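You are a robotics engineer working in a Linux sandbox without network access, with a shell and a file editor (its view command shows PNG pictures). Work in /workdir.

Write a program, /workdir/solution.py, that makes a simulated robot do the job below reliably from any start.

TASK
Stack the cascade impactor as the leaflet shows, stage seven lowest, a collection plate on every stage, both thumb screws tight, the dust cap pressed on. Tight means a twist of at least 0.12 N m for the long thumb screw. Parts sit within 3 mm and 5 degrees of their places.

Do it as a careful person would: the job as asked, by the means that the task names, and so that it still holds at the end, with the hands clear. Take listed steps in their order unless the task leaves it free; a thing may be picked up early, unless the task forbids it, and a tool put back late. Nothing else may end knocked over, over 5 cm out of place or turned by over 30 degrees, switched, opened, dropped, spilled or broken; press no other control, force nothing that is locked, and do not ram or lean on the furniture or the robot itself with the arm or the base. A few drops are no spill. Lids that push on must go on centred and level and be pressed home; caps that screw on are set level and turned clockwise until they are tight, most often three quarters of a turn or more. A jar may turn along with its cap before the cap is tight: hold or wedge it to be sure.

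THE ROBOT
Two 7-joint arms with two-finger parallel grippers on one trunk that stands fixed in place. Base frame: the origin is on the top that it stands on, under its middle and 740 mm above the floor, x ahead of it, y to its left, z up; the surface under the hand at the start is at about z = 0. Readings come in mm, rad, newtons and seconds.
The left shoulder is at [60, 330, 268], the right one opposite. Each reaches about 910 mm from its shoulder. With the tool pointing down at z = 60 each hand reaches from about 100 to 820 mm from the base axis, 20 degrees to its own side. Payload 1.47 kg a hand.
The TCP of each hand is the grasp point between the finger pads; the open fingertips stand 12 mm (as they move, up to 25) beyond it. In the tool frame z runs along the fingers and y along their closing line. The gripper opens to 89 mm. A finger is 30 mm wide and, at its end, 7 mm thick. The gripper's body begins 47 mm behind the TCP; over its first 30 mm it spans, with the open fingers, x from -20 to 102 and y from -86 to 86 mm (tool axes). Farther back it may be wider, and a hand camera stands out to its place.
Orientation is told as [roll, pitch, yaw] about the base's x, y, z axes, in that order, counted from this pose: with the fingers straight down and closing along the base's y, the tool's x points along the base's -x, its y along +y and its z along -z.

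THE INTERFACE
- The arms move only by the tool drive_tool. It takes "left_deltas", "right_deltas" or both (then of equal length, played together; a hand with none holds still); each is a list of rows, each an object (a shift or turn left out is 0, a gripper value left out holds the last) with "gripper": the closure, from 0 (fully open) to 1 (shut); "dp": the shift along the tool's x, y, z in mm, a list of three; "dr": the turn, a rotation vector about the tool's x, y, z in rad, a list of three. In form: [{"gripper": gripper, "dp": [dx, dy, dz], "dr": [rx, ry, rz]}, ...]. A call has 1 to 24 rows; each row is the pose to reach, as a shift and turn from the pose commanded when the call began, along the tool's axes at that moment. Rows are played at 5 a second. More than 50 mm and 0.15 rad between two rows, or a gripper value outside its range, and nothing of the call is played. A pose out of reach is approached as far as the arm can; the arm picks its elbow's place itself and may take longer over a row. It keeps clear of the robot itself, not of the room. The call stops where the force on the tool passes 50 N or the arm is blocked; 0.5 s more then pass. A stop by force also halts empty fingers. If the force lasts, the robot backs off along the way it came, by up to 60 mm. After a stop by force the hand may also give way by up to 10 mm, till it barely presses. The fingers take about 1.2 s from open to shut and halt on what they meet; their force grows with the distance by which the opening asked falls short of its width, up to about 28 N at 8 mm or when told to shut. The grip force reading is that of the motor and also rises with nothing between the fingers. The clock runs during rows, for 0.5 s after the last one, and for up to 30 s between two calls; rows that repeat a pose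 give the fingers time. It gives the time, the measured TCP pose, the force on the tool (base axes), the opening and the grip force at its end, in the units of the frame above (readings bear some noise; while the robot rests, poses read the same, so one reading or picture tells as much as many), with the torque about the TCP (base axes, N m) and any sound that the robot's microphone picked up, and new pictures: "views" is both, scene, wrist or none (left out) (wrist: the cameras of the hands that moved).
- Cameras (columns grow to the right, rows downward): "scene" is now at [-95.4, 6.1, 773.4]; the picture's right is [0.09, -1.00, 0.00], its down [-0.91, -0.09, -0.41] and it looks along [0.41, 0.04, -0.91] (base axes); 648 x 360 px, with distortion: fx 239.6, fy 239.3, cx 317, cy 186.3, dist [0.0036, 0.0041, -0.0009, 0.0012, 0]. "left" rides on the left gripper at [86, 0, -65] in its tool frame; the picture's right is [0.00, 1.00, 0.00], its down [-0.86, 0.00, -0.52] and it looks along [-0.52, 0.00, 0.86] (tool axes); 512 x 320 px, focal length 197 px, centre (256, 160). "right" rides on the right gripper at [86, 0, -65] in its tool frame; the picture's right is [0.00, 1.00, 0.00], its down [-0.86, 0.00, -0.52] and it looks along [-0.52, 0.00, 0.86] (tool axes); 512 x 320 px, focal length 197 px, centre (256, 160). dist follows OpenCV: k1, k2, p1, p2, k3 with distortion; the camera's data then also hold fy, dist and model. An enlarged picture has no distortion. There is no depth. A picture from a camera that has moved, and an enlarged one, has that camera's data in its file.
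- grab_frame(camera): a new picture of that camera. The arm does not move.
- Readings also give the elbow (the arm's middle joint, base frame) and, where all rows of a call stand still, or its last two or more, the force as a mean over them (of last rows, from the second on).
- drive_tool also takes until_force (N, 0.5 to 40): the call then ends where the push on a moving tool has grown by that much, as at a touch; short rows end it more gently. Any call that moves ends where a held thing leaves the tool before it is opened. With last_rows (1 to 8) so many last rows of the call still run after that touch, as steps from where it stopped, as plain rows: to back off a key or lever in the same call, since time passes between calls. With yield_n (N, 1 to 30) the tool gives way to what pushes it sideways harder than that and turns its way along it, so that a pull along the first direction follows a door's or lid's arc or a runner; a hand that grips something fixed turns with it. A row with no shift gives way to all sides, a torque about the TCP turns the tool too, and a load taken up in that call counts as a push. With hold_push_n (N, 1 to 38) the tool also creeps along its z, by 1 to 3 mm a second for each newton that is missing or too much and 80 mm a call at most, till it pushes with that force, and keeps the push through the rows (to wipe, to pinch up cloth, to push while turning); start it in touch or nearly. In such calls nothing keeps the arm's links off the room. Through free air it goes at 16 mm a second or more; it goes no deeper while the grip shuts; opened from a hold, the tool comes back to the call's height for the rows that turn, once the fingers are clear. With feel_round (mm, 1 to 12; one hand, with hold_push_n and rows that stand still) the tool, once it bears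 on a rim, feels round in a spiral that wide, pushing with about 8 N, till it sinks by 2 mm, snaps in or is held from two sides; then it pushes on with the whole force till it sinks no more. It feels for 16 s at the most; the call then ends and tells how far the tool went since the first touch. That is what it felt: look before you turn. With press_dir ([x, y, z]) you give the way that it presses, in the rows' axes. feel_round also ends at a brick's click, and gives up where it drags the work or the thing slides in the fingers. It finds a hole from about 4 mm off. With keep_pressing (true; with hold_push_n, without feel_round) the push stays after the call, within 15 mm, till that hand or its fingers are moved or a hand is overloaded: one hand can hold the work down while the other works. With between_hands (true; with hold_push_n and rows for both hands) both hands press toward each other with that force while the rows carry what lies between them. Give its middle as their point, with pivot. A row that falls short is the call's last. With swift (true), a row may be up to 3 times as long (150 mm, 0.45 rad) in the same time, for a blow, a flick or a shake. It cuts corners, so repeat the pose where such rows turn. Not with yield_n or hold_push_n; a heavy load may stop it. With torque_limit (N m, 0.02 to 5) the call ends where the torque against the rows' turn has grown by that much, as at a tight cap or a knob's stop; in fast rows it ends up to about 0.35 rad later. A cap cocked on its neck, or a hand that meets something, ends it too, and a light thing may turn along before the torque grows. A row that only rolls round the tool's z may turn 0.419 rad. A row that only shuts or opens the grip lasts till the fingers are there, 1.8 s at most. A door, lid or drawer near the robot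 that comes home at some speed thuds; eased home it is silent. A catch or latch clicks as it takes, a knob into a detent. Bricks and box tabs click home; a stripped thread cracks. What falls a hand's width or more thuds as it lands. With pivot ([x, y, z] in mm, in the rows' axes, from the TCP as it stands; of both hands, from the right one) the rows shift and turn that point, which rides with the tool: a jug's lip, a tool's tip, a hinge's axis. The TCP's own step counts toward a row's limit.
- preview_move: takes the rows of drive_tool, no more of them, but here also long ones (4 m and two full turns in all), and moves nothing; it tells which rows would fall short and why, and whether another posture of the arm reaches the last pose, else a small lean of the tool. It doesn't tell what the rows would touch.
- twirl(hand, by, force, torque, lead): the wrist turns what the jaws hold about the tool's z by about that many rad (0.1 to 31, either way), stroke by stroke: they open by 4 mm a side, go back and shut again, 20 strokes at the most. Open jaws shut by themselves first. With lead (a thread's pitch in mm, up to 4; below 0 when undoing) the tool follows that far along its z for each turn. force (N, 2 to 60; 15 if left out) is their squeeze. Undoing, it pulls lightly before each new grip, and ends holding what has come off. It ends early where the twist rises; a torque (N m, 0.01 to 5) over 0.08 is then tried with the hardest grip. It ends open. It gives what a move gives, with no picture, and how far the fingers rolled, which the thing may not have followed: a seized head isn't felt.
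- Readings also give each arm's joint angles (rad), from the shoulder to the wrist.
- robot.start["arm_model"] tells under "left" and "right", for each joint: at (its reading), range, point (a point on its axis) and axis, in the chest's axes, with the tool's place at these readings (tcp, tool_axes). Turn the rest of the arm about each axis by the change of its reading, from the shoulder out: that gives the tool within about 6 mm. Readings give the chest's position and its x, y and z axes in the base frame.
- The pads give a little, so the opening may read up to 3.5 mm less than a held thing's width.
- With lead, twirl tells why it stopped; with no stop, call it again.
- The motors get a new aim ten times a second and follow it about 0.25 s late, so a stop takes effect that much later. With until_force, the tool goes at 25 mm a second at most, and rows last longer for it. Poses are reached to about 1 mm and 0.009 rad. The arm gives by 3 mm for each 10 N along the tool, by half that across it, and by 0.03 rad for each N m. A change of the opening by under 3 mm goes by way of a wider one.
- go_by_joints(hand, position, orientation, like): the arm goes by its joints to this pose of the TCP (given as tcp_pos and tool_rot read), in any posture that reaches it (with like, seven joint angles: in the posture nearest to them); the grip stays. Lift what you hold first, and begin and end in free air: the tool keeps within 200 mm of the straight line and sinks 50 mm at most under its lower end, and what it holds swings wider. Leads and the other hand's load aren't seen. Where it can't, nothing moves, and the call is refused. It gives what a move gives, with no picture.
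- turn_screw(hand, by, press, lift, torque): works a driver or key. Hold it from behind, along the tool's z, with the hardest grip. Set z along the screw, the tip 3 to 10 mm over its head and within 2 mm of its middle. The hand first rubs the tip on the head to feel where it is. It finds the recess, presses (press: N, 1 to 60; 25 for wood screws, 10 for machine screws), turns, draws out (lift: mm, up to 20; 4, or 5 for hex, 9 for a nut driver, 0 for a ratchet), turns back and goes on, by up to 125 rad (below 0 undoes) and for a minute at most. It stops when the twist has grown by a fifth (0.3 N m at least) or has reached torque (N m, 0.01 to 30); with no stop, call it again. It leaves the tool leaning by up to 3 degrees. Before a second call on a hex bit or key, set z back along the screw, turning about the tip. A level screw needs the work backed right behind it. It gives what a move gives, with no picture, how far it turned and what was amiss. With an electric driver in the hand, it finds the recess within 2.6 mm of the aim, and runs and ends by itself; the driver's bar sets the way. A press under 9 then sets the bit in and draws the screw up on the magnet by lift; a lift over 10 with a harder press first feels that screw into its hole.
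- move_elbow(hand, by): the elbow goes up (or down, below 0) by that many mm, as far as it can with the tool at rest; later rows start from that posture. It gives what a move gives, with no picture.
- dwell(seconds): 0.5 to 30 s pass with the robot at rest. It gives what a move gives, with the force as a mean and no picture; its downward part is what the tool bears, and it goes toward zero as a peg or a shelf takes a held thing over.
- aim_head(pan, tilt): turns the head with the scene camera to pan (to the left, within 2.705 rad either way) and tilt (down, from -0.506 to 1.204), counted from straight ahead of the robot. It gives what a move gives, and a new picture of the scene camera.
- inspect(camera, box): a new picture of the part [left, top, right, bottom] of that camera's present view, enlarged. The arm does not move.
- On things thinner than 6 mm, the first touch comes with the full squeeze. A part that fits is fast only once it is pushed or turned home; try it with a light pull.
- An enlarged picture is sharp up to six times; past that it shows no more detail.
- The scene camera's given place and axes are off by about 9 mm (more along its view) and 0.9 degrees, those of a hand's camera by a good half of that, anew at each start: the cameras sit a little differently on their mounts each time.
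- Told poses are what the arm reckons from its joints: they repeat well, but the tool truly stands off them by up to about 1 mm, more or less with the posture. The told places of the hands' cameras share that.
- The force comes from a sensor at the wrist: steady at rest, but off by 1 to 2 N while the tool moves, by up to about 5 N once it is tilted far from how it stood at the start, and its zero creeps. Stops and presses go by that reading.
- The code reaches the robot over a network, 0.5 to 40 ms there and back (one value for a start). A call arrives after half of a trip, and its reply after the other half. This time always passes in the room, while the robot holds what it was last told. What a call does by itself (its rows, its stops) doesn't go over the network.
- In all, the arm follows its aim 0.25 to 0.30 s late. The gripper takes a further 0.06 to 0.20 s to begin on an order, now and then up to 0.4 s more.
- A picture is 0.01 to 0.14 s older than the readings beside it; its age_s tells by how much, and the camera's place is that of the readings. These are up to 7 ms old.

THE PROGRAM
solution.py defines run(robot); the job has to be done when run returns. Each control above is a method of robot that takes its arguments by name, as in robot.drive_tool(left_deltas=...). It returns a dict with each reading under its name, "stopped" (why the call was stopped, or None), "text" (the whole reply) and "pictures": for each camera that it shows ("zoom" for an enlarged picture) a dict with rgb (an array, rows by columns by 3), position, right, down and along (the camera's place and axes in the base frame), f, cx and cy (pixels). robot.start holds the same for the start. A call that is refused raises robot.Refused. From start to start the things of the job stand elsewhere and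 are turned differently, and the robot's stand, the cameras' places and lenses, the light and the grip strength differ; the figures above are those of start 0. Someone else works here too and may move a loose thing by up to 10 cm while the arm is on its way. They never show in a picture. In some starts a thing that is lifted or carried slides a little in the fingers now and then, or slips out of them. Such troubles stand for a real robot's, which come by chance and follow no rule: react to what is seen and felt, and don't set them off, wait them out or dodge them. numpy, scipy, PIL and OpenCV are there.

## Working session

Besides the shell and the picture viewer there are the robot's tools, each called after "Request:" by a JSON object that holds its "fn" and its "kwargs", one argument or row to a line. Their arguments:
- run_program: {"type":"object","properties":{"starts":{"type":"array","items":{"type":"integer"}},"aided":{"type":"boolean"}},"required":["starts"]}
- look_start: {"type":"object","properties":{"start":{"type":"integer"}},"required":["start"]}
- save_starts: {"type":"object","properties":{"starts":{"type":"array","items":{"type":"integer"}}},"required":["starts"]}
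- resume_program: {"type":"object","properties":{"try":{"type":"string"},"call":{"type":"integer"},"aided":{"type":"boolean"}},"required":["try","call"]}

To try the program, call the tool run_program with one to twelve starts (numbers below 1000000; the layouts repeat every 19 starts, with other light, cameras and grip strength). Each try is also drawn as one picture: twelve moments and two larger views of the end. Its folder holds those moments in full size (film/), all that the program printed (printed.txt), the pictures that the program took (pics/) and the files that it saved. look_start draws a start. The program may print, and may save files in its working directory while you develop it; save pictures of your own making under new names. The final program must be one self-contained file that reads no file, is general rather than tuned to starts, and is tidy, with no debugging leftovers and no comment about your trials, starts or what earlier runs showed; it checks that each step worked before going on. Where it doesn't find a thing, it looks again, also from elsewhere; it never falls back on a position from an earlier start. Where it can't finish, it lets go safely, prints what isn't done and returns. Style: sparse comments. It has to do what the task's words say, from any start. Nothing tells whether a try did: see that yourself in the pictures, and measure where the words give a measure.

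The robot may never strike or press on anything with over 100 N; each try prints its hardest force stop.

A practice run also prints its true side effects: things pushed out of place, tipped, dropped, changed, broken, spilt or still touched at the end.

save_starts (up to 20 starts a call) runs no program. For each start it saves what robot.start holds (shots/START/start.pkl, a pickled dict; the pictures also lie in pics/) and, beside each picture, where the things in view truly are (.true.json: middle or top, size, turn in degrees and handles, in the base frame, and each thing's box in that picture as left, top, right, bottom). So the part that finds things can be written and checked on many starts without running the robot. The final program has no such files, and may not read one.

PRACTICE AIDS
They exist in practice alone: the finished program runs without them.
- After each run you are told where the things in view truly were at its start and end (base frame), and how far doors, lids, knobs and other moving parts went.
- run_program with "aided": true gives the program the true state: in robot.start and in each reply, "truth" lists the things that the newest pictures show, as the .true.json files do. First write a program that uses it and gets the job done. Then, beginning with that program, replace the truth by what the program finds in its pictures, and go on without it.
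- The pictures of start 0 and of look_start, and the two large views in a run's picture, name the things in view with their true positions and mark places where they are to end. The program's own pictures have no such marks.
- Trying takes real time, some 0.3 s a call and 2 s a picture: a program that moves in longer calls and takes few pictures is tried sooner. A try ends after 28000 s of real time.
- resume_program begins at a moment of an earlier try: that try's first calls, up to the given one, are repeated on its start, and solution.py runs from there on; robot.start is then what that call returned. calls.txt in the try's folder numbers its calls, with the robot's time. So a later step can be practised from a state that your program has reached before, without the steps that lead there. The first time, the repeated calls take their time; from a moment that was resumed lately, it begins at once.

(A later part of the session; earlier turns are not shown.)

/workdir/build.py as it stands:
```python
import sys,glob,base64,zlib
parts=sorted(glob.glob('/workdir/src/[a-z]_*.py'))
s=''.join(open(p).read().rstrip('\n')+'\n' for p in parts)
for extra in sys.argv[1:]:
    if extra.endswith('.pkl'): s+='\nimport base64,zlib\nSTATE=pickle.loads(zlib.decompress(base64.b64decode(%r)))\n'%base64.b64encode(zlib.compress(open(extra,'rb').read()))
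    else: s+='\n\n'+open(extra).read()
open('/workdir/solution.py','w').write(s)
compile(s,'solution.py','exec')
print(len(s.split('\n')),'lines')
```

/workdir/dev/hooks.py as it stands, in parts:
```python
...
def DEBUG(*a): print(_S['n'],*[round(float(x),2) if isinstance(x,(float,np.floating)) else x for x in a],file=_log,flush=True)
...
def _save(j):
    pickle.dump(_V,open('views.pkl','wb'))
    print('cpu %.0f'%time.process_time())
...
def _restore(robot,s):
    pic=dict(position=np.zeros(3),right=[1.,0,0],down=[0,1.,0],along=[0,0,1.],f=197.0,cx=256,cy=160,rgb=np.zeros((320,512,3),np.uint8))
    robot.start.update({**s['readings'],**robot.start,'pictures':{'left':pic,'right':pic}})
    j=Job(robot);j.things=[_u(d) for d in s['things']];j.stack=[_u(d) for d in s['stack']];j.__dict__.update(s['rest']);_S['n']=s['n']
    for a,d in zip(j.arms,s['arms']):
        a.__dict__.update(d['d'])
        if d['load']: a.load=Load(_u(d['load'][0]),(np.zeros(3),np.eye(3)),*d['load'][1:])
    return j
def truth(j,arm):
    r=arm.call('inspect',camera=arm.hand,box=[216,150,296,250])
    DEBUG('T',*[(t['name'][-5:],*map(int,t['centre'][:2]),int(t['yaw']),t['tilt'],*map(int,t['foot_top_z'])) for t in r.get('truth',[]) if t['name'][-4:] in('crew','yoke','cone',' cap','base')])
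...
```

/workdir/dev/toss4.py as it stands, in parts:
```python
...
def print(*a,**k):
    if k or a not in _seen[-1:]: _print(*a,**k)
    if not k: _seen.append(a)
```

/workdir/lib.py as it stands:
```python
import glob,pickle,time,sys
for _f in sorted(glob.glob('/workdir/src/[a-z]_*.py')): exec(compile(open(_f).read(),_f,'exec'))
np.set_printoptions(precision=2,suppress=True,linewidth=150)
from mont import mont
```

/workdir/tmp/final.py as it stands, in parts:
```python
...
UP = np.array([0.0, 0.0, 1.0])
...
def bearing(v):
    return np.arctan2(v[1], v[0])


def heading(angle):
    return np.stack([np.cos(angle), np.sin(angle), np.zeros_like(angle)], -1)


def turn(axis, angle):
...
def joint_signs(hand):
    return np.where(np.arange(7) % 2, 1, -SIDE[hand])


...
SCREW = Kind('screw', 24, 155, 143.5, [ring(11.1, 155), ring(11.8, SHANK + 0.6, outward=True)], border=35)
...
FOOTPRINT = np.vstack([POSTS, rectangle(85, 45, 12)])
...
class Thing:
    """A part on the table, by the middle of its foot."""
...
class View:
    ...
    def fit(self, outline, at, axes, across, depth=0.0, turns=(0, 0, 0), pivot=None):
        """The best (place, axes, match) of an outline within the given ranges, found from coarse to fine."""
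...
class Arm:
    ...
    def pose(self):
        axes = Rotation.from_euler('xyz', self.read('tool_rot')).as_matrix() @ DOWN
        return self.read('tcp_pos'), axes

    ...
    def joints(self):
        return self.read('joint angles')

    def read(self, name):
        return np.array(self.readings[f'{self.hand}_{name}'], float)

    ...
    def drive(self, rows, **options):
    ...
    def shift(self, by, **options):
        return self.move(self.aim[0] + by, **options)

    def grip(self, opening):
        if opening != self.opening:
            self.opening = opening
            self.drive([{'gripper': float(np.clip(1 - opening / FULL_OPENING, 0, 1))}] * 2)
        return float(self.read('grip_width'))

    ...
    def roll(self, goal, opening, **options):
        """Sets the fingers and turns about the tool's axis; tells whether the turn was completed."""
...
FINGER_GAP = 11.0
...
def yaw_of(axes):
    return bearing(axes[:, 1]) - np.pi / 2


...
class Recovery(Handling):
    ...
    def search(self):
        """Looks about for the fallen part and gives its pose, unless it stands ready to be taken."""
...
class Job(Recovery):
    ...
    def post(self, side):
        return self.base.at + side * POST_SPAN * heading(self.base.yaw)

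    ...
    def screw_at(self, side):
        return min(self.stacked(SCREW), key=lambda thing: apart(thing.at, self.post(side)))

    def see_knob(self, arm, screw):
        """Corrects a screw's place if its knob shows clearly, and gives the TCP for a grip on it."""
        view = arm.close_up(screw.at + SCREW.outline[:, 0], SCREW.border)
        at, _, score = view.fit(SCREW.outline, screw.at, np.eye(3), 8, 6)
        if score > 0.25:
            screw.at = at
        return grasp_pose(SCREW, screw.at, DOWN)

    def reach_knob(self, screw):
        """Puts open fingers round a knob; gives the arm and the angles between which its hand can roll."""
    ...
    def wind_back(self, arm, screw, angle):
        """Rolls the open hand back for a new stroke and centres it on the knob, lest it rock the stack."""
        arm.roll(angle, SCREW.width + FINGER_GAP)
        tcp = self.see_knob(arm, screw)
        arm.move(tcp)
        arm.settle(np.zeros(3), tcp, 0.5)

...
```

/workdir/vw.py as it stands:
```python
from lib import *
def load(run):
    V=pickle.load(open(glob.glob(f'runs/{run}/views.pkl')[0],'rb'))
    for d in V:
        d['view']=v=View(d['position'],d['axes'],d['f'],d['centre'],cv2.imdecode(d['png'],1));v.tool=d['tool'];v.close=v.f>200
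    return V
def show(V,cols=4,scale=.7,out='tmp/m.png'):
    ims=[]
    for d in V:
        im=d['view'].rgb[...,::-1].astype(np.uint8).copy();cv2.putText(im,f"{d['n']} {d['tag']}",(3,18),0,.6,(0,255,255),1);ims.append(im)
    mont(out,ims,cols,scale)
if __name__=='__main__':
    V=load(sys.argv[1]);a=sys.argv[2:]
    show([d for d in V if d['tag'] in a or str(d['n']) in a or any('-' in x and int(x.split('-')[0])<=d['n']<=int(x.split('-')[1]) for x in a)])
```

```bash
cd /workdir; cat > dev/walk.py <<'E'
_c2=Arm.call
def _c3(self,control,**a):
    r=_c2(self,control,**a)
    if control in('drive_tool','twirl'):
        rows=a.get(self.hand+'_deltas',[{}])
        DEBUG('      ',len(rows),{k:np.round(v,2) for k,v in rows[-1].items()},self.pose[0],'aim',self.aim[0]-self.pose[0],'tilt',self.pose[1][:2,2]*100,'F',self.read('force'),self.read('moment'),self.read('grip_width'),self.joints)
    return r
Arm.call=_c3
def run(robot):
    j=_restore(robot,STATE)
    try:
        for a in j.arms: a.aim=a.pose
        screw=j.screw_at(1)
        arm,first,last=j.reach_knob(screw)
        for k in range(5):
            j.wind_back(arm,screw,first)
            truth(j,arm)
            if k==0:
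                arm.grip(SCREW.width-3)
                arm.shift((j.post(1)-screw.at)*[1,1,0],step=1,until_force=5)
            for g in np.linspace(first,last,2 if k<3 else 5)[1:]:
                arm.roll(g,SCREW.width-3,torque_limit=0.08)
                j.see_knob(arm,Thing(SCREW,screw.at.copy()))
            truth(j,arm)
            arm.grip(SCREW.width+FINGER_GAP)
            j.see_knob(arm,Thing(SCREW,screw.at.copy()))
        for g in np.linspace(last,first,7):
            arm.roll(g,SCREW.width+FINGER_GAP)
            j.see_knob(arm,Thing(SCREW,screw.at.copy()))
        arm.shift(80*UP)
        print('DONE')
    except Exception: print(traceback.format_exc()[-700:])
    _save(j)
E
python3 build.py dev/hooks.py runs/040_start241/state663.pkl dev/walk.py
```

```text
2462 lines
```

Request:
{"fn": "resume_program", "kwargs": {
  "try": "040_start241",
  "call": 663,
  "aided": true
}}

```text
start 241: the program ran to its end; ended at 908 s after 85 calls; force stops 0; side effects: none; picture: runs/041_start241/film.png
truly, at the start (base frame, mm): impactor base middle [337.0, -226.0, 38.0], turned -47.0 degrees; backup filter middle [415.0, -42.0, 5.0], turned -138.0 degrees; black jet stage middle [210.0, -39.0, 11.0], turned -37.0 degrees; collection plate middle [250.0, -339.0, 5.0], turned 37.0 degrees; purple jet stage middle [468.0, -102.0, 11.0], turned -97.0 degrees; collection plate middle [468.0, -305.0, 5.0], turned 156.0 degrees; blue jet stage middle [284.0, 24.0, 11.0], turned 9.0 degrees; collection plate middle [656.0, -267.0, 5.0], turned -84.0 degrees; green jet stage middle [256.0, -110.0, 11.0], turned -46.0 degrees; collection plate middle [777.0, -366.0, 5.0], turned -171.0 degrees; yellow jet stage middle [153.0, -245.0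, 11.0], turned 172.0 degrees; collection plate middle [574.0, -426.0, 5.0], turned 154.0 degrees; orange jet stage middle [94.0, 112.0, 11.0], turned 35.0 degrees; collection plate middle [502.0, -502.0, 5.0], turned 14.0 degrees; red jet stage middle [99.0, -102.0, 11.0], turned 20.0 degrees; collection plate middle [506.0, -377.0, 5.0], turned -173.0 degrees
truly, at the end (base frame, mm): impactor base middle [334.0, -233.0, 38.0], turned -54.0 degrees; backup filter middle [332.0, -235.0, 41.0], turned -84.0 degrees; black jet stage middle [332.0, -235.0, 45.0], turned -13.0 degrees; collection plate middle [333.0, -236.0, 59.0], turned 31.0 degrees; purple jet stage middle [333.0, -235.0, 63.0], turned -43.0 degrees; collection plate middle [333.0, -235.0, 77.0], turned -151.0 degrees; blue jet stage middle [333.0, -235.0, 81.0], turned 3.0 degrees; collection plate middle [333.0, -233.0, 131.0], turned -75.0 degrees; green jet stage middle [333.0, -234.0, 99.0], turned -158.0 degrees; collection plate middle [333.0, -234.0, 167.0], turned -132.0 degrees; yellow jet stage middle [333.0, -234.0, 117.0], turned 105.0 degrees; collection plate middle [334.0, -234.0, 113.0], turned -152.0 degrees; orange jet stage middle [333.0, -234.0, 135.0], turned -16.0 degrees; collection plate middle [333.0, -233.0, 149.0], turned -113.0 degrees; red jet stage middle [333.0, -234.0, 153.0], turned 44.0 degrees; collection plate middle [333.0, -235.0, 95.0], turned -119.0 degrees
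DONE
cpu 3
```

```bash
cd /workdir; sed -e 's/array(//g; s/ \+/ /g; s/\[ /[/g' runs/041_start241/debug.txt | cut -c1-235 | head -120
```

```text
665 locate [334.04 -227.04 0. ] [-0.97 -0.79 -0.63] 0.01 0.27
666 knob right [375.42 -271.86 72.28] [-0.48 -0.04 1.28] 0.61 [1.31 -0.25]
667 5 {'dp': [-0.18, 0.47, 60.11]), 'dr': [0., 0., 0.])} [376. -271.8 260.9] aim [-0.3 0.5 59.9] tilt [-0.48 -0.13] F [-0.4 -0.4 -0.4] [0.07 -0.05 0.01] 34.8 [0.23 -0.53 -0.04 2.44 -0.02 1.24 -0.06]
668 5 {'dp': [0.08, 0. , 20. ]), 'dr': [0., 0., 0.])} [376.1 -271.6 241. ] aim [-0.68 -0.26 19.7 ] tilt [-0.39 -0.1 ] F [-0.3 -0.4 -0.3] [0.06 -0.04 0.01] 34.8 [0.23 -0.52 -0.04 2.48 -0.02 1.18 -0.06]
670 roll range [-2.8, 2.8]
671 7 {'dr': [0. , 0. , -2.74])} [375.7 -272.1 241.3] aim [-0.28 0.24 -0.6 ] tilt [-0.45 -0.34] F [-0.8 0. 0. ] [0.02 -0.1 0. ] 34.8 [0.8 -0.61 -0.52 2.48 -0.31 1.23 -2.54]
672 knob right [373.58 -270.41 72.09] [-1.84 1.45 -0.18] 0.49 [-0.53 1.2 ]
673 1 {'dp': [2.03, 1.17, 0.19]), 'dr': [0., 0., 0.])} [374.6 -270.5 240.7] aim [0.82 -1.36 -0. ] tilt [-0.45 -0.34] F [-0.2 -0.4 -0.6] [0.06 -0.02 0.01] 34.8 [0.8 -0.61 -0.51 2.48 -0.3 1.23 -2.53]
674 1 {'dp': [0.72, -0.04, 0. ]), 'dr': [0., 0., 0.])} [373.6 -270.2 240.7] aim [-0.02 -0.21 -0.19] tilt [-0.45 -0.34] F [-0.3 -0.4 -0.4] [0.05 -0.04 0.01] 34.8 [0.8 -0.61 -0.51 2.48 -0.3 1.23 -2.52]
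675 T (' base', 337, -225, -47, 0, 0, 75)
676 2 {'gripper': 0.76} [373.5 -270.6 240.7] aim [-0.64 0.25 -0.19] tilt [-0.47 -0.44] F [-0.3 -0.5 -0.4] [0.05 -0.05 0.01] 24.0 [0.8 -0.61 -0.51 2.48 -0.3 1.23 -2.53]
677 2 {'dp': [-0.69, -1.11, -0. ]), 'dr': [0., 0., 0.])} [373.6 -270.6 240.7] aim [-0.74 0.25 -0.19] tilt [-0.55 -0.33] F [-3.1 1.8 0.2] [0.08 -0.03 0.01] 24.0 [0.8 -0.61 -0.51 2.48 -0.3 1.23 -2.53]
678 13 {'dr': [0. , 0. , 5.33])} [374.3 -273.6 240.1] aim [-0.91 2.06 0.41] tilt [-0.56 -0.44] F [1.4 -5.1 -0.2] [-0.07 -0.07 0.03] 23.7 [-0.31 -0.58 0.42 2.48 0.24 1.21 2.29]
679 knob right [371.84 -274.42 70.62] [-1.74 -4.01 -1.48] 0.49 [-2.27 -2.81]
680 T (' base', 336, -227, -49, 0, 0, 75)
681 2 {'gripper': 0.61} [374.3 -273.7 240.1] aim [-0.91 2.16 0.41] tilt [-0.48 -0.51] F [-0.2 0. -0.3] [0.01 -0.02 0.01] 35.1 [-0.31 -0.58 0.42 2.48 0.24 1.21 2.29]
682 knob right [371.6 -274.62 70.93] [-1.97 -4.21 -1.17] 0.54 [-2.5 -3.01]
683 13 {'dr': [0. , 0. , -5.09])} [374.4 -272.2 241. ] aim [-1.01 0.66 -0.49] tilt [-0.07 -0.19] F [-0.2 -0.4 -0.2] [0.07 -0.03 0. ] 35.1 [0.75 -0.6 -0.48 2.48 -0.28 1.22 -2.33]
684 knob right [372.01 -273.48 71.21] [-1.57 -3.07 -0.88] 0.5 [-2.09 -1.87]
685 1 {'dp': [0.56, -2.31, 0.89]), 'dr': [0., 0., 0.])} [372.9 -273.8 239.7] aim [0.49 2.26 0.81] tilt [-0.07 -0.19] F [-0.2 -0.3 -0.3] [0.05 -0.03 0.01] 35.1 [0.74 -0.61 -0.47 2.49 -0.28 1.22 -2.32]
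686 1 {'dp': [0.66, -0.02, 0. ]), 'dr': [0., 0., 0.])} [371.8 -273.7 239.7] aim [0.21 0.22 -0.07] tilt [-0.07 -0.19] F [-0.3 -0.4 -0.4] [0.06 -0.03 0.01] 35.1 [0.74 -0.61 -0.47 2.49 -0.28 1.22 -2.32]
687 T (' base', 336, -227, -49, 0, 0, 75)
688 14 {'dr': [0. , 0. , 5.12])} [373.1 -275. 239.2] aim [-1.71 1.74 0.43] tilt [-0.15 -0.56] F [4.4 -5.2 -0.4] [-0.03 -0.14 0.02] 23.7 [-0.33 -0.59 0.43 2.49 0.25 1.21 2.31]
689 knob right [369.83 -276.55 70.06] [-2.18 -3.06 -1.16] 0.5 [-4.27 -4.94]
690 T (' base', 336, -229, -50, 0, 0, 75)
691 2 {'gripper': 0.61} [373.5 -275.4 239. ] aim [-2.11 2.14 0.63] tilt [-0.15 -0.56] F [-0.2 -0.3 -0.4] [0.04 -0.02 0.01] 35.1 [-0.34 -0.59 0.43 2.49 0.25 1.21 2.31]
692 knob right [370.11 -276.97 69.91] [-1.91 -3.49 -1.31] 0.54 [-4. -5.36]
693 13 {'dr': [0. , 0. , -5.11])} [371.7 -273.5 239.3] aim [-0.31 0.24 0.33] tilt [-0.08 -0.72] F [-0.5 -0.2 -0.4] [0.03 -0.07 0.01] 35.1 [0.74 -0.61 -0.47 2.49 -0.29 1.22 -2.31]
694 knob right [370.27 -275.98 70.05] [-1.74 -2.5 -1.16] 0.53 [-3.83 -4.37]
695 1 {'dp': [-0.01, -2.94, 1.17]), 'dr': [0., 0., 0.])} [370.7 -275.8 238.2] aim [0.69 2.54 1.43] tilt [-0.08 -0.72] F [-0.4 -0.2 -0.3] [0.03 -0.06 0.01] 35.1 [0.73 -0.61 -0.47 2.5 -0.29 1.22 -2.31]
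696 T (' base', 336, -229, -50, 0, 0, 75)
697 14 {'dr': [0. , 0. , 5.11])} [371.4 -278. 237.5] aim [-1.13 2.02 0.97] tilt [-0.36 -0.63] F [0.7 -5.4 -0.4] [0. -0.01 0.03] 23.7 [-0.37 -0.6 0.45 2.5 0.26 1.21 2.28]
698 knob right [368.61 -279.25 69.09] [-1.66 -3.27 -0.96] 0.49 [-5.5 -7.64]
699 T (' base', 335, -230, -51, 0, 0, 75)
700 2 {'gripper': 0.61} [371.5 -278.1 237.4] aim [-1.23 2.12 1.07] tilt [-0.64 -0.63] F [-0.3 0. -0.3] [0. -0.04 0.01] 35.1 [-0.37 -0.6 0.46 2.5 0.26 1.21 2.29]
701 knob right [368.54 -279.33 69.26] [-1.73 -3.35 -0.79] 0.53 [-5.56 -7.72]
702 13 {'dr': [0. , 0. , -5.08])} [370.7 -276. 238.1] aim [-0.43 0.02 0.37] tilt [-0.02 -0.54] F [-0.2 -0.4 -0.5] [0.05 -0.03 0.01] 35.1 [0.69 -0.6 -0.44 2.5 -0.27 1.21 -2.31]
703 knob right [369.01 -278.46 69.2 ] [-1.26 -2.48 -0.85] 0.54 [-5.09 -6.85]
704 1 {'dp': [0.15, -2.78, 0.85]), 'dr': [0., 0., 0.])} [369.2 -278.5 237.6] aim [1.07 2.52 0.87] tilt [-0.11 -0.5 ] F [-0.4 -0.2 -0.2] [0.03 -0.05 0. ] 35.1 [0.69 -0.61 -0.44 2.51 -0.27 1.22 -2.31]
705 T (' base', 335, -230, -51, 0, 0, 75)
706 4 {'dr': [0. , 0. , 0.91])} [370.1 -277.4 237.5] aim [-1.09 -1.06 0.12] tilt [0.19 0.05] F [2.3 3.1 -0.2] [0.1 -0.04 0.03] 23.7 [0.49 -0.57 -0.27 2.51 -0.16 1.18 -1.5 ]
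707 knob right [369.18 -278.72 69.01] [0.17 -0.26 -0.19] 0.62 [-4.92 -7.11]
708 4 {'dr': [0. , 0. , 1.5])} [371.1 -279.7 237.2] aim [-2.09 1.24 0.42] tilt [0.15 -0.48] F [3.2 -3.1 -0.4] [0. -0.05 0.04] 23.7 [0.19 -0.55 -0.02 2.52 -0.02 1.17 -0.13]
709 knob right [368.52 -280.99 68.26] [-0.49 -2.53 -0.94] 0.47 [-5.58 -9.39]
710 4 {'dr': [0. , 0. , 1.53])} [369.8 -280.9 237.4] aim [-0.79 2.44 0.22] tilt [-0.21 -0.61] F [0.7 -5.1 -0.2] [-0.06 -0.09 0.02] 23.7 [-0.13 -0.56 0.25 2.51 0.14 1.19 1.25]
711 knob right [367.84 -282.21 69.02] [-1.17 -3.75 -0.18] 0.41 [-6.27 -10.61]
712 4 {'dr': [0. , 0. , 1.55])} [369.4 -280.4 237.1] aim [-0.39 1.94 0.52] tilt [-0.69 -0.7 ] F [1.3 -4.9 -0.1] [0. -0.09 0.03] 23.7 [-0.47 -0.64 0.53 2.5 0.32 1.23 2.63]
713 knob right [367.72 -280.62 68. ] [-1.29 -2.16 -1.2 ] 0.48 [-6.38 -9.01]
714 T (' base', 335, -232, -52, 0, 0, 75)
715 2 {'gripper': 0.61} [369.4 -280.5 237. ] aim [-0.39 2.04 0.62] tilt [-0.69 -0.7 ] F [-0.2 -0.3 -0.3] [0.05 -0.03 0. ] 35.1 [-0.47 -0.64 0.53 2.5 0.32 1.23 2.63]
716 knob right [367.55 -280.72 68.13] [-1.46 -2.26 -1.07] 0.53 [-6.56 -9.12]
717 14 {'dr': [0. , 0. , -5.43])} [369.4 -278. 237.4] aim [-0.39 -0.46 0.22] tilt [-0.37 -0.71] F [-0.3 0. -0.3] [0. -0.04 0. ] 35.1 [0.68 -0.6 -0.43 2.5 -0.26 1.22 -2.26]
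718 knob right [367.64 -279.99 68.18] [-1.37 -1.53 -1.02] 0.59 [-6.47 -8.38]
719 1 {'dp': [0.51, -1.99, 1.03]), 'dr': [0., 0., 0.])} [368.4 -280. 236.5] aim [0.61 1.54 1.12] tilt [-0.37 -0.71] F [0. -0.2 -0.3] [0.03 0. 0. ] 35.1 [0.67 -0.61 -0.43 2.51 -0.26 1.22 -2.25]
720 1 {'dp': [0.48, -0.24, 0. ]), 'dr': [0., 0., 0.])} [368.3 -279.9 236.5] aim [-0.66 -0.09 0.1 ] tilt [-0.37 -0.71] F [-0.2 -0.2 0. ] [0.03 -0.02 0. ] 35.1 [0.67 -0.61 -0.43 2.51 -0.26 1.22 -2.25]
721 1 {'dp': [0.38, -0.27, 0. ]), 'dr': [0., 0., 0.])} [367.1 -280. 236.5] aim [0.01 0.01 0.1 ] tilt [-0.37 -0.71] F [-0.1 -0.1 -0.1] [0.02 -0.01 0. ] 35.1 [0.67 -0.61 -0.43 2.51 -0.26 1.22 -2.25]
722 T (' base', 335, -232, -52, 0, 0, 75)
723 4 {'dr': [0. , 0. , 0.85])} [367.9 -279.1 236.7] aim [-1.26 -0.95 -0.1 ] tilt [0.15 0.24] F [2.7 2.8 -0.3] [0.12 -0.04 0.03] 24.0 [0.48 -0.58 -0.27 2.52 -0.16 1.19 -1.5 ]
724 knob right [367.53 -281.68 67.96] [-0.11 -1.69 -0.23] 0.6 [-6.57 -10.08]
725 4 {'dr': [0. , 0. , 1.5])} [368.7 -282.8 236.2] aim [-2.06 2.75 0.4 ] tilt [0.02 -0.73] F [4.1 -6.2 -0.3] [0.01 -0.1 0.05] 24.0 [0.15 -0.55 0. 2.52 -0.01 1.17 -0.15]
726 knob right [365.51 -284.34 67.89] [-2.13 -4.35 -0.29] 0.48 [-8.6 -12.74]
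727 4 {'dr': [0. , 0. , 1.55])} [367.5 -282.2 235.9] aim [-0.86 2.15 0.7 ] tilt [-0.52 -1.24] F [0.6 -6.1 -0.3] [-0.09 -0.04 0.02] 23.7 [-0.14 -0.57 0.26 2.52 0.14 1.19 1.26]
728 knob right [365.9 -284.35 67.88] [-1.74 -4.35 -0.3 ] 0.44 [-8.21 -12.74]
729 4 {'dr': [0. , 0. , 1.54])} [368.4 -282.3 236. ] aim [-1.76 2.25 0.6 ] tilt [-0.03 -0.76] F [4.4 -6.2 -0.2] [-0.02 -0.08 0.03] 23.7 [-0.48 -0.66 0.54 2.51 0.33 1.23 2.62]
730 knob right [365.3 -282.81 67.58] [-2.34 -2.81 -0.6 ] 0.52 [-8.81 -11.2 ]
731 T (' base', 334, -233, -54, 0, 0, 75)
732 2 {'gripper': 0.61} [368.6 -282.6 235.8] aim [-1.96 2.55 0.8 ] tilt [0.06 -0.73] F [0. -0.2 -0.2] [0.04 0. 0.01] 35.1 [-0.48 -0.66 0.54 2.51 0.33 1.23 2.62]
733 knob right [365.31 -283.24 67.57] [-2.33 -3.25 -0.61] 0.54 [-8.79 -11.63]
734 1 {'dr': [0. , 0. , 0.18])} [367.3 -279.8 236.8] aim [-0.66 -0.25 -0.2 ] tilt [0.04 -0.2 ] F [-0.2 -0.3 -0.5] [0.04 -0.02 0. ] 35.1 [-0.52 -0.67 0.57 2.51 0.36 1.24 2.78]
735 knob right [365.35 -283.41 67.45] [-2.29 -3.42 -0.73] 0.51 [-8.76 -11.8 ]
736 3 {'dr': [0. , 0. , -0.91])} [366.9 -279.6 236.9] aim [-0.26 -0.45 -0.3 ] tilt [-0.04 -0.54] F [-0.3 -0.2 -0.2] [0.02 -0.04 0. ] 35.1 [-0.31 -0.61 0.41 2.52 0.24 1.21 1.97]
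737 knob right [365.25 -283.98 67.29] [-2.38 -3.99 -0.89] 0.54 [-8.85 -12.37]
738 3 {'dr': [0. , 0. , -1.04])} [366.9 -279.5 236.2] aim [-0.26 -0.55 0.4 ] tilt [-0.04 -0.86] F [-0.1 0.1 -0.4] [-0.01 -0.02 0. ] 35.1 [-0.09 -0.57 0.22 2.52 0.12 1.18 1.05]
739 knob right [366.08 -284.56 67.6 ] [-1.56 -4.57 -0.58] 0.53 [-8.03 -12.96]
740 3 {'dr': [0. , 0. , -1.05])} [367.2 -279.7 236.7] aim [-0.56 -0.35 -0.1 ] tilt [-0.19 -0.21] F [-0.1 -0.4 -0.5] [0.06 -0.02 0. ] 35.1 [0.13 -0.56 0.02 2.52 0.01 1.18 0.1 ]
741 knob right [366.82 -284.1 67.13] [-0.82 -4.11 -1.05] 0.52 [-7.28 -12.49]
742 3 {'dr': [0. , 0. , -1.03])} [366.9 -279.5 236.2] aim [-0.26 -0.55 0.4 ] tilt [-0.15 -0.71] F [-0.2 -0.1 -0.3] [0.01 -0.02 0. ] 35.1 [0.35 -0.56 -0.15 2.52 -0.1 1.18 -0.83]
743 knob right [367.31 -282.74 67.76] [-0.33 -2.75 -0.42] 0.54 [-6.79 -11.14]
744 3 {'dr': [0. , 0. , -1.04])} [367.2 -279.6 236.5] aim [-0.56 -0.45 0.1 ] tilt [-0.07 -0.28] F [0. 0. -0.3] [0. 0. 0.01] 35.1 [0.56 -0.59 -0.34 2.52 -0.2 1.2 -1.77]
745 knob right [366.22 -282.88 66.9 ] [-1.41 -2.89 -1.28] 0.62 [-7.88 -11.27]
746 3 {'dr': [0. , 0. , -1.03])} [367.1 -279.8 236.3] aim [-0.46 -0.25 0.3 ] tilt [-0.2 -0.3] F [-0.1 -0.3 -0.5] [0.05 -0.01 0. ] 35.1 [0.79 -0.65 -0.52 2.51 -0.33 1.23 -2.68]
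747 knob right [365.3 -283.06 67.41] [-2.34 -3.07 -0.77] 0.5 [-8.8 -11.45]
748 3 {'dp': [0.31, -0.08, -80. ]), 'dr': [0., 0., 0.])} [367. -279.6 316.7] aim [-0.36 -0.45 -80.1 ] tilt [0. -0.4] F [-0.2 -0.1 -0.5] [0.02 -0.03 0. ] 35.1 [0.8 -0.66 -0.46 2.3 -0.28 1.46 -2.69]
```

```bash
cd /workdir; cat > t53.py <<'E'
from vw import *
import re
for r in sorted(glob.glob('runs/040_start*')):
    r=r[5:];V=load(r);T=open(f'runs/{r}/debug.txt').read()
    out=[]
    for d,e in zip(V,V[1:]):
        if d['tag']=='locate' and e['tag']=='see_knob':
            m=re.search(rf"^{d['n']} locate \[([^\]]*)\] \[([^\]]*)\] (\S+) (\S+)",T,re.M)
            k=re.search(rf"^{e['n']} knob \w+ \[([^\]]*)\]",T,re.M)
            at=np.array(m.group(1).split(),float);by=np.array(m.group(2).split(),float);kn=np.array(k.group(1).split(),float)
            yaw=bearing(kn-at)
            a,ax,s=d['view'].fit(FOOTPRINT,at,turn(2,yaw),15,0,(0,0,.3))
            post=a+60*heading(yaw_of(ax))
            out.append(f"{m.group(4)}/{s:.2f} d{(a-at-by)[:2].round(1)} k{(kn-post)[:2].round(1)}")
    print(r[-3:],' | '.join(out[:5]))
E
OMP_NUM_THREADS=1 python3 t53.py
cat > dev/walk2.py <<'E'
def slow(arm,goal,opening,rate,**o):
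    angle=goal-joint_signs(arm.hand)[6]*arm.joints[6]
    arm.grip(opening)
    n=int(abs(angle)/rate)+1
    parts=(n+23)//24
    for p in range(parts):
        arm.drive([{'dr':[0,0,t]} for t in np.linspace(0,angle/parts,(n+parts-1)//parts+1)[1:]],**o)
def run(robot):
    j=_restore(robot,STATE)
    try:
        for a in j.arms: a.aim=a.pose
        screw=j.screw_at(1)
        arm,first,last=j.reach_knob(screw)
        for k,rate in enumerate([.12,.12,.12,.24,.24,.24]):
            j.wind_back(arm,screw,first)
            truth(j,arm)
            if k==0:
                arm.grip(SCREW.width-3)
                arm.shift((j.post(1)-screw.at)*[1,1,0],step=1,until_force=5)
            slow(arm,last,SCREW.width-3,rate,torque_limit=.08)
        j.wind_back(arm,screw,first)
        truth(j,arm)
        arm.shift(80*UP)
        print('DONE')
    except Exception: print(traceback.format_exc()[-700:])
    _save(j)
E
python3 build.py dev/hooks.py runs/040_start241/state663.pkl dev/walk.py dev/walk2.py
```

```text
233 0.33/0.29 d[0.2 0.3] k[-0.2  0.8] | 0.28/0.24 d[ 0.1 -0.3] k[-3.9 -1. ] | 0.3/0.25 d[-0.1 -0.3] k[ 0.5 -1.1] | 0.32/0.29 d[0.1 0.3] k[0.  0.9]
234 0.28/0.24 d[ 0.2 -0.3] k[ 1.3 -6.2] | 0.34/0.34 d[0. 0.] k[0.1 1.3] | 0.44/0.44 d[0.1 0.1] k[0.6 1.4] | 0.28/0.24 d[ 0.1 -0.3] k[0.6 0. ]
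235 0.33/0.33 d[0. 0.] k[ 1.5 -0.2] | 0.38/0.38 d[ 0. -0.] k[-1.9  2.2] | 0.36/0.35 d[-0.   0.1] k[ 1.1 -0.9] | 0.29/0.24 d[0.2 0.2] k[0.6 0.9]
236 0.37/0.35 d[ 0.2 -0.2] k[ 2.6 -0.7] | 0.29/0.27 d[0.1 0.1] k[ 5.6 -0.6] | 0.29/0.26 d[0.  0.1] k[0.7 0.4] | 0.29/0.25 d[-0.1 -0.3] k[-0.4 -0.1]
237 0.28/0.24 d[0.2 0.3] k[-0.4  0.6] | 0.27/0.23 d[-0.  -0.3] k[ 4.9 -2.4] | 0.28/0.26 d[ 0.1 -0.4] k[-0.1 -1.1] | 0.26/0.24 d[0.2 0.1] k[-0.3  0.7]
238 0.37/0.36 d[0.2 0.1] k[0.5 0.4] | 0.35/0.32 d[ 0.2 -0.3] k[ 0.5 -0.3] | 0.34/0.32 d[ 0.2 -0.3] k[ 0.3 -0.3] | 0.37/0.36 d[0.2 0. ] k[0.6 0.5]
239 0.36/0.35 d[ 0.3 -0.1] k[ 1.1 -0.2] | 0.37/0.37 d[ 0. -0.] k[ 0.2 -0.5] | 0.39/0.38 d[-0.  -0.1] k[ 0.5 -0.7] | 0.29/0.26 d[0.2 0.3] k[0.4 0.2]
240 0.34/0.30 d[0.3 0.1] k[ 0.8 -0.2] | 0.47/0.47 d[-0.  -0.1] k[ 0.9 -0.9] | 0.39/0.38 d[-0.  -0.2] k[ 0.3 -1. ] | 0.3/0.27 d[0.3 0.1] k[ 0.7 -0.5]
241 0.28/0.27 d[0.3 0. ] k[ 1.  -0.3] | 0.13/0.31 d[-11.   -9.6] k[7.5 3. ] | 0.23/0.36 d[-1.9  3. ] k[1.  0.5] | 0.28/0.17 d[2.  1.4] k[-10.  -22.8] | 0.1/0.14 d[6.6 0.6] k[ -8.5 -22.9]
243 0.28/0.25 d[ 0.2 -0.2] k[ 0.1 -0.2] | 0.27/0.25 d[0.1 0.3] k[0.1 1.7] | 0.29/0.24 d[0.1 0.3] k[-0.8  1.4] | 0.3/0.27 d[ 0.3 -0.2] k[ 0.1 -0.4]
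245 0.39/0.39 d[-0.1 -0. ] k[0.8 0.5] | 0.41/0.40 d[-0.2  0.2] k[ 0.9 -0.4] | 0.37/0.36 d[-0.2  0.2] k[ 0.8 -0.5] | 0.34/0.34 d[0.1 0. ] k[ 0.8 -0.5]
246 0.31/0.28 d[ 0.4 -0.1] k[1.  0.1] | 0.36/0.35 d[0.1 0.3] k[0.5 0.5] | 0.38/0.36 d[0.1 0.2] k[0.8 0.7] | 0.3/0.25 d[ 0.1 -0.4] k[ 0.4 -0.1]
2490 lines
```

Request:
{"fn": "resume_program", "kwargs": {
  "try": "040_start241",
  "call": 663,
  "aided": true
}}

```text
start 241: the program ran to its end; ended at 945 s after 66 calls; force stops 0; side effects: none; picture: runs/042_start241/film.png
truly, at the start (base frame, mm): impactor base middle [337.0, -226.0, 38.0], turned -47.0 degrees; backup filter middle [415.0, -42.0, 5.0], turned -138.0 degrees; black jet stage middle [210.0, -39.0, 11.0], turned -37.0 degrees; collection plate middle [250.0, -339.0, 5.0], turned 37.0 degrees; purple jet stage middle [468.0, -102.0, 11.0], turned -97.0 degrees; collection plate middle [468.0, -305.0, 5.0], turned 156.0 degrees; blue jet stage middle [284.0, 24.0, 11.0], turned 9.0 degrees; collection plate middle [656.0, -267.0, 5.0], turned -84.0 degrees; green jet stage middle [256.0, -110.0, 11.0], turned -46.0 degrees; collection plate middle [777.0, -366.0, 5.0], turned -171.0 degrees; yellow jet stage middle [153.0, -245.0, 11.0], turned 172.0 degrees; collection plate middle [574.0, -426.0, 5.0], turned 154.0 degrees; orange jet stage middle [94.0, 112.0, 11.0], turned 35.0 degrees; collection plate middle [502.0, -502.0, 5.0], turned 14.0 degrees; red jet stage middle [99.0, -102.0, 11.0], turned 20.0 degrees; collection plate middle [506.0, -377.0, 5.0], turned -173.0 degrees
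truly, at the end (base frame, mm): impactor base middle [331.0, -236.0, 38.0], turned -56.0 degrees; black jet stage middle [330.0, -237.0, 45.0], turned -16.0 degrees; purple jet stage middle [330.0, -237.0, 63.0], turned -46.0 degrees; blue jet stage middle [331.0, -237.0, 81.0], turned 0.0 degrees; green jet stage middle [331.0, -237.0, 99.0], turned -161.0 degrees; yellow jet stage middle [331.0, -236.0, 117.0], turned 102.0 degrees; orange jet stage middle [331.0, -236.0, 135.0], turned -19.0 degrees; red jet stage middle [331.0, -236.0, 153.0], turned 41.0 degrees; inlet cone middle [331.0, -237.0, 191.0], turned -95.0 degrees; clamp yoke middle [331.0, -237.0, 197.0], turned 121.0 degrees; long thumb screw middle [600.0, -586.0, 86.0], turned -16.0 degrees; long thumb screw middle [363.0, -287.0, 144.0], turned 57.0 degrees; dust cap middle [602.0, -322.0, 8.0], turned -119.0 degrees
DONE
cpu 2
```

```bash
cd /workdir; sed -e 's/array(//g; s/ \+/ /g; s/\[ /[/g' runs/042_start241/debug.txt | grep -v "'dp'" | cut -c1-215 | head -70
```

```text
665 locate [334.04 -227.04 0. ] [-0.92 -0.8 -0.52] 0.01 0.28
666 knob right [375.29 -271.9 71.94] [-0.61 -0.08 0.94] 0.6 [1.12 -0.3 ]
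670 roll range [-2.8, 2.8]
671 7 {'dr': [0. , 0. , -2.74])} [376. -272.5 240.6] aim [-0.71 0.6 -0.24] tilt [-0.07 -0.5 ] F [-0.5 -0.4 -0.4] [0.05 -0.06 0. ] 34.8 [0.8 -0.61 -0.52 2.48 -0.31 1.23 -2.53]
672 knob right [374.19 -271.02 71.77] [-1.1 0.88 -0.18] 0.49 [0.02 0.58]
675 T (' base', 337, -225, -47, 0, 0, 75) (' cone', 337, -226, -86, 0, 160, 222) (' yoke', 336, -227, 132, 0, 192, 203) ('screw', 600, -586, -16, 1, 8, 163) ('screw', 376, -271, 13, 0, 71, 226) ('t cap', 602, -322, 
676 2 {'gripper': 0.76} [373.9 -270.7 240.8] aim [-0.34 -0.33 -0.61] tilt [-0.07 -0.49] F [-0.3 0. -0.5] [0.04 -0.05 0.01] 24.0 [0.8 -0.61 -0.51 2.48 -0.31 1.23 -2.52]
678 23 {'dr': [0. , 0. , 2.66])} [375.8 -273. 240.3] aim [-2.26 1.39 -0.11] tilt [0.13 -0.38] F [5.7 -3.7 -0.5] [0.02 -0.18 0.03] 24.0 [0.22 -0.52 -0.04 2.49 -0.02 1.18 -0.14]
679 23 {'dr': [0. , 0. , 2.66])} [375.2 -272.7 239.8] aim [-1.66 1.09 0.39] tilt [-0.2 -0.5] F [3.6 -4. -0.4] [-0.03 -0.15 0.03] 23.7 [-0.31 -0.58 0.42 2.48 0.24 1.2 2.29]
680 14 {'dr': [0. , 0. , -5.08])} [374.8 -272.1 240. ] aim [-1.26 0.49 0.19] tilt [-0.63 -0.5 ] F [-0.3 -0.4 -0.2] [0.07 -0.04 0.01] 35.1 [0.74 -0.59 -0.47 2.48 -0.28 1.22 -2.32]
681 knob right [371.86 -273.46 71.05] [-2.34 -2.44 -0.72] 0.51 [-2.32 -1.86]
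687 T (' base', 336, -227, -49, 0, 0, 75) (' cone', 336, -228, -88, 0, 160, 222) (' yoke', 336, -228, 130, 0, 192, 203) ('screw', 600, -586, -16, 1, 8, 163) ('screw', 374, -274, 80, 0, 70, 225) ('t cap', 602, -322, 
688 2 {'gripper': 0.76} [372.5 -273.1 239.6] aim [-0.98 -0.39 -0.14] tilt [-0.19 -0.46] F [0. 2.5 -0.2] [0.08 -0.02 0. ] 23.7 [0.74 -0.6 -0.47 2.49 -0.28 1.22 -2.32]
689 22 {'dr': [0. , 0. , 2.56])} [373.8 -275.8 239.6] aim [-2.28 2.31 -0.14] tilt [-0.11 -0.94] F [4.4 -5.9 -0.3] [-0.04 -0.13 0.03] 23.7 [0.18 -0.53 -0.01 2.5 -0.01 1.18 -0.02]
690 22 {'dr': [0. , 0. , 2.56])} [372.5 -275.4 239.2] aim [-0.98 1.91 0.26] tilt [-0.14 -0.85] F [4. -5. -0.2] [-0.06 -0.11 0.03] 23.7 [-0.33 -0.59 0.43 2.49 0.24 1.21 2.3 ]
691 14 {'dr': [0. , 0. , -5.1])} [372. -273.4 239.2] aim [-0.48 -0.09 0.26] tilt [-0. -0.54] F [-0.1 -0.4 -0.4] [0.05 -0.01 0. ] 35.1 [0.75 -0.61 -0.48 2.49 -0.29 1.22 -2.31]
692 knob right [370.29 -276.16 69.94] [-1.56 -2.7 -1.11] 0.53 [-3.88 -4.56]
696 T (' base', 336, -229, -50, 0, 0, 75) (' cone', 335, -230, -89, 0, 160, 222) (' yoke', 335, -230, 129, 0, 192, 203) ('screw', 600, -586, -16, 1, 8, 163) ('screw', 372, -276, 149, 0, 69, 224) ('t cap', 602, -322,
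697 2 {'gripper': 0.76} [370.5 -275.5 238.1] aim [-1.13 -0.94 0.26] tilt [0.24 -0.21] F [2.8 2.5 -0.3] [0.04 -0.04 0.02] 23.7 [0.74 -0.62 -0.47 2.5 -0.29 1.22 -2.3 ]
698 22 {'dr': [0. , 0. , 2.55])} [371.4 -278.5 238.1] aim [-2.03 2.06 0.26] tilt [-0.35 -0.78] F [3.5 -5.6 -0.3] [-0.04 -0.07 0.04] 23.7 [0.18 -0.54 -0.01 2.51 -0.01 1.18 -0.02]
699 22 {'dr': [0. , 0. , 2.55])} [370.2 -278.8 238. ] aim [-0.83 2.36 0.36] tilt [-0.78 -0.78] F [1.3 -5.2 -0.3] [-0.02 -0.01 0.02] 23.7 [-0.37 -0.61 0.46 2.5 0.26 1.22 2.28]
700 14 {'dr': [0. , 0. , -5.08])} [369.9 -276.5 238.6] aim [-0.53 0.06 -0.24] tilt [-0.12 -0.27] F [-0.3 -0.3 -0.3] [0.05 -0.04 0. ] 35.1 [0.7 -0.61 -0.44 2.5 -0.27 1.22 -2.31]
701 knob right [367.8 -278.86 69.3 ] [-2.49 -2.71 -0.64] 0.54 [-6.37 -7.26]
705 T (' base', 335, -231, -52, 0, 0, 75) (' cone', 334, -231, -91, 0, 160, 222) (' yoke', 334, -232, 127, 0, 192, 203) ('screw', 600, -586, -16, 1, 8, 163) ('screw', 370, -279, -144, 0, 69, 224) ('t cap', 602, -322
706 2 {'gripper': 0.76} [367.7 -278.2 237.6] aim [-0.73 -0.89 0.12] tilt [-0.08 -0.18] F [0.4 2.4 -0.6] [0.06 -0.01 0.02] 23.7 [0.69 -0.62 -0.44 2.51 -0.27 1.22 -2.3 ]
707 22 {'dr': [0. , 0. , 5.1])} [367.8 -281.4 237.4] aim [-0.83 2.31 0.32] tilt [-0.87 -0.83] F [1.6 -4.6 -0.3] [-0.04 -0.02 0.01] 23.7 [-0.39 -0.62 0.47 2.51 0.27 1.22 2.28]
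708 14 {'dr': [0. , 0. , -5.08])} [367.4 -279.1 238.3] aim [-0.43 0.01 -0.58] tilt [-0.03 -0.54] F [-0.2 -0.2 -0.3] [0.03 -0.03 0. ] 35.1 [0.69 -0.62 -0.44 2.51 -0.27 1.22 -2.29]
709 knob right [365.3 -281.68 68.52] [-2.51 -2.81 -0.78] 0.55 [-8.87 -10.08]
712 T (' base', 333, -232, -53, 0, 0, 75) (' cone', 333, -233, -92, 0, 160, 222) (' yoke', 333, -233, 125, 0, 192, 203) ('screw', 600, -586, -16, 1, 8, 163) ('screw', 367, -282, -76, 0, 68, 223) ('t cap', 602, -322,
713 2 {'gripper': 0.76} [365.6 -281. 237. ] aim [-1.07 -0.73 -0.06] tilt [-0.04 -0.31] F [0.3 2.7 -0.2] [0.04 -0.02 0.02] 24.0 [0.68 -0.63 -0.44 2.52 -0.27 1.22 -2.29]
714 22 {'dr': [0. , 0. , 5.08])} [366. -283.7 236.5] aim [-1.47 1.97 0.44] tilt [-0.45 -0.98] F [1.6 -4.9 -0.3] [-0.04 -0.05 0.03] 23.7 [-0.41 -0.64 0.48 2.52 0.28 1.23 2.27]
715 14 {'dr': [0. , 0. , -5.07])} [365.4 -281.8 237.4] aim [-0.87 0.07 -0.46] tilt [-0.04 -0.09] F [-0.1 0. -0.3] [0. -0.02 0. ] 35.1 [0.68 -0.63 -0.44 2.52 -0.27 1.22 -2.27]
716 knob right [363. -284.15 67.99] [-2.3 -2.47 -0.53] 0.56 [-11.17 -12.55]
720 T (' base', 332, -234, -55, 0, 0, 75) (' cone', 332, -235, -94, 0, 160, 222) (' yoke', 332, -235, 123, 0, 192, 203) ('screw', 600, -586, -16, 1, 8, 163) ('screw', 365, -285, -10, 0, 67, 222) ('t cap', 602, -322,
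721 2 {'gripper': 0.76} [363.2 -283.5 236.3] aim [-1.18 -0.58 0.11] tilt [0.18 -0.09] F [0.1 2.6 -0.3] [0.05 -0.04 0.01] 23.7 [0.67 -0.64 -0.44 2.53 -0.27 1.22 -2.27]
722 22 {'dr': [0. , 0. , 5.07])} [363.4 -285.7 236.1] aim [-1.38 1.62 0.31] tilt [-0.45 -0.83] F [3.4 -5.6 -0.2] [-0.03 -0.12 0.03] 23.7 [-0.45 -0.66 0.5 2.52 0.31 1.23 2.25]
723 14 {'dr': [0. , 0. , -5.05])} [362.5 -284.1 236.4] aim [-0.48 0.02 0.01] tilt [-0.67 -0.21] F [-0.1 0. -0.4] [0. -0.01 0. ] 35.1 [0.66 -0.63 -0.43 2.52 -0.27 1.22 -2.26]
724 knob right [361.01 -286.71 66.71] [-1.99 -2.56 -1.28] 0.58 [-13.16 -15.11]
728 T (' base', 331, -236, -56, 0, 0, 75) (' cone', 331, -237, -95, 0, 160, 222) (' yoke', 331, -237, 121, 0, 192, 203) ('screw', 600, -586, -16, 1, 8, 163) ('screw', 363, -287, 57, 0, 66, 221) ('t cap', 602, -322, 
```

```bash
cd /workdir; OMP_NUM_THREADS=1 python3 - <<'E'
from vw import *
V=[d for d in load('040_start241') if d['tag']=='calibrate']
print([(d['n'],d['hand']) for d in V])
show(V,6,.5)
E
sed -n 1,46p runs/040_start241/calls.txt | tr '\n' ';'; cat src/e_bench.py | sed -n '/def approach/,/^$/p;/def go(/,/^$/p;/def plan(/,/^$/p;/def withdraw/,/^$/p'
```

```text
[(17, 'left'), (19, 'left'), (22, 'left'), (24, 'left'), (27, 'left'), (29, 'left'), (32, 'left'), (34, 'left'), (37, 'left'), (39, 'left'), (42, 'left'), (44, 'left'), (49, 'left'), (51, 'left'), (55, 'left'), (57, 'left'), (62, 'left'), (64, 'left'), (69, 'right'), (71, 'right'), (74, 'right'), (76, 'right'), (79, 'right'), (81, 'right'), (94, 'right'), (96, 'right'), (99, 'right'), (101, 'right'), (104, 'right'), (106, 'right')]
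1 1.5 s go_by_joints;2 4.9 s go_by_joints;3 6.6 s go_by_joints;4 10.1 s go_by_joints;5 11.2 s aim_head;6 11.2 s inspect;7 11.3 s inspect;8 11.4 s inspect;9 11.4 s inspect;10 11.5 s inspect;11 11.6 s inspect;12 11.7 s inspect;13 11.7 s inspect;14 11.8 s inspect;15 21.4 s go_by_joints;16 21.4 s preview_move;17 21.4 s inspect;18 22.6 s go_by_joints;19 22.6 s inspect;20 25.2 s go_by_joints;21 25.2 s preview_move;22 25.3 s inspect;23 26.4 s go_by_joints;24 26.4 s inspect;25 29.2 s go_by_joints;26 29.2 s preview_move;27 29.2 s inspect;28 30.4 s go_by_joints;29 30.4 s inspect;30 35.1 s go_by_joints;31 35.1 s preview_move;32 35.1 s inspect;33 36.2 s go_by_joints;34 36.2 s inspect;35 38.9 s go_by_joints;36 39.0 s preview_move;37 39.0 s inspect;38 40.1 s go_by_joints;39 40.1 s inspect;40 42.8 s go_by_joints;41 42.9 s preview_move;42 42.9 s inspect;43 44.0 s go_by_joints;44 44.0 s inspect;45 45.9 s go_by_joints;46 50.4 s go_by_joints;    def go(self, arm, q):
        if np.abs(q - arm.joints).max() < 0.12 and norm(tool_pose(arm.hand, q)[0] - arm.pose[0]) < 4:
            return
        tcp, axes = arm.aim
        if eased(axes) is not axes:
            arm.move(tcp, eased(axes))
        for _ in range(3):
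            if all(arm.jump(step) for step in self.space(arm).route(arm.joints, q)):
                return
        raise Blocked(f'the {arm.hand} arm does not take the posture')

    def plan(self, arms, poses, tool, lift=HOVER, without=None, raised=0.0):
        """The best way to one of the poses (tcp, axes, cost), straight down from above, or None."""
        blocks, ways = self.blocks(without), []
        heights = np.linspace(raised, lift, 4)
        for arm in arms:
            fixed = np.vstack([self.body(self.other(arm))[:COLUMN], MAST])
            space = Space(arm.hand, tool, blocks, fixed)
            for tcp, axes, cost in poses:
                stops = tcp + np.outer(heights, way_up(without, axes))
                if not hand_fits(tool, stops[0], stops[-1], axes, blocks):
                    continue
                q = postures(arm.hand, stops[-1], eased(axes))
                q = q[ordinary(q)]
                q = q[np.argsort(awkwardness(q))[::2]]
                track = q[:, None]
                for stop in stops[-2 if eased(axes) is axes else -1::-1] if lift else []:
                    if len(track):
                        q, reached = follow(arm.hand, track[:, 0], stop, axes)
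                        track = np.concatenate([q[:, None], track], 1)[reached]
                if len(track):
                    gaps = space.clearance(track.reshape(-1, 7)).reshape(len(track), -1).min(1)
                    costs = cost + (awkwardness(track[:, 0]) + awkwardness(track[:, -1])) / 2
                    for failed in self.failed_ways:
                        if failed.arm is arm and norm(failed.tcp - tcp) < 30:
                            costs += 2 * np.exp(-norm(track[:, -1] - failed.postures[-1]) ** 2)
                            costs += 0.2 + 0.3 * (failed.axes[:, 2] @ axes[:, 2] > 0.99)
                    costs += crowding(gaps)
                    ways += [Way(arm, costs[k], tcp, axes, tool, track[k]) for k in np.argsort(costs)[:7:3]
                             if costs[k] < np.inf]
        best = None
        for way in sorted(ways, key=lambda w: w.cost)[:40]:
            if best and way.cost > best.cost - 0.05:
                break
            self.make_room(way)
            if way.cost < (best.cost if best else np.inf):
                best = way
        return best

    def approach(self, way):
        """Brings the arm to the top of a way; tells whether it is there and can go down."""
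        arm = way.arm
        for by_way_of_park in (False, True):
            with suppress(Blocked):
                if by_way_of_park:
                    self.withdraw(arm)
                self.go(self.other(arm), way.park)
                self.go(arm, way.postures[-1])
                if len(way.postures) == 1 or arm.reaches(way.tcp, way.axes):
                    return True
                break
        DEBUG('FAILED WAY', arm.hand, way.tcp, way.postures[-1], way.cost)
        self.failed_ways.append(way)
        return False

    def withdraw(self, arm):
        """Parks an arm where it is out of the other's way."""
        parks = self.parks(arm)
        parks = parks[np.argsort(np.sin(parks[:, 0]) > 0.5, kind='stable')]
        for park in parks[self.space(arm).clearance(parks) > 10][:7:2]:
            with suppress(Blocked):
                return self.go(arm, park)
        raise Blocked(f'the {arm.hand} arm cannot withdraw')
```

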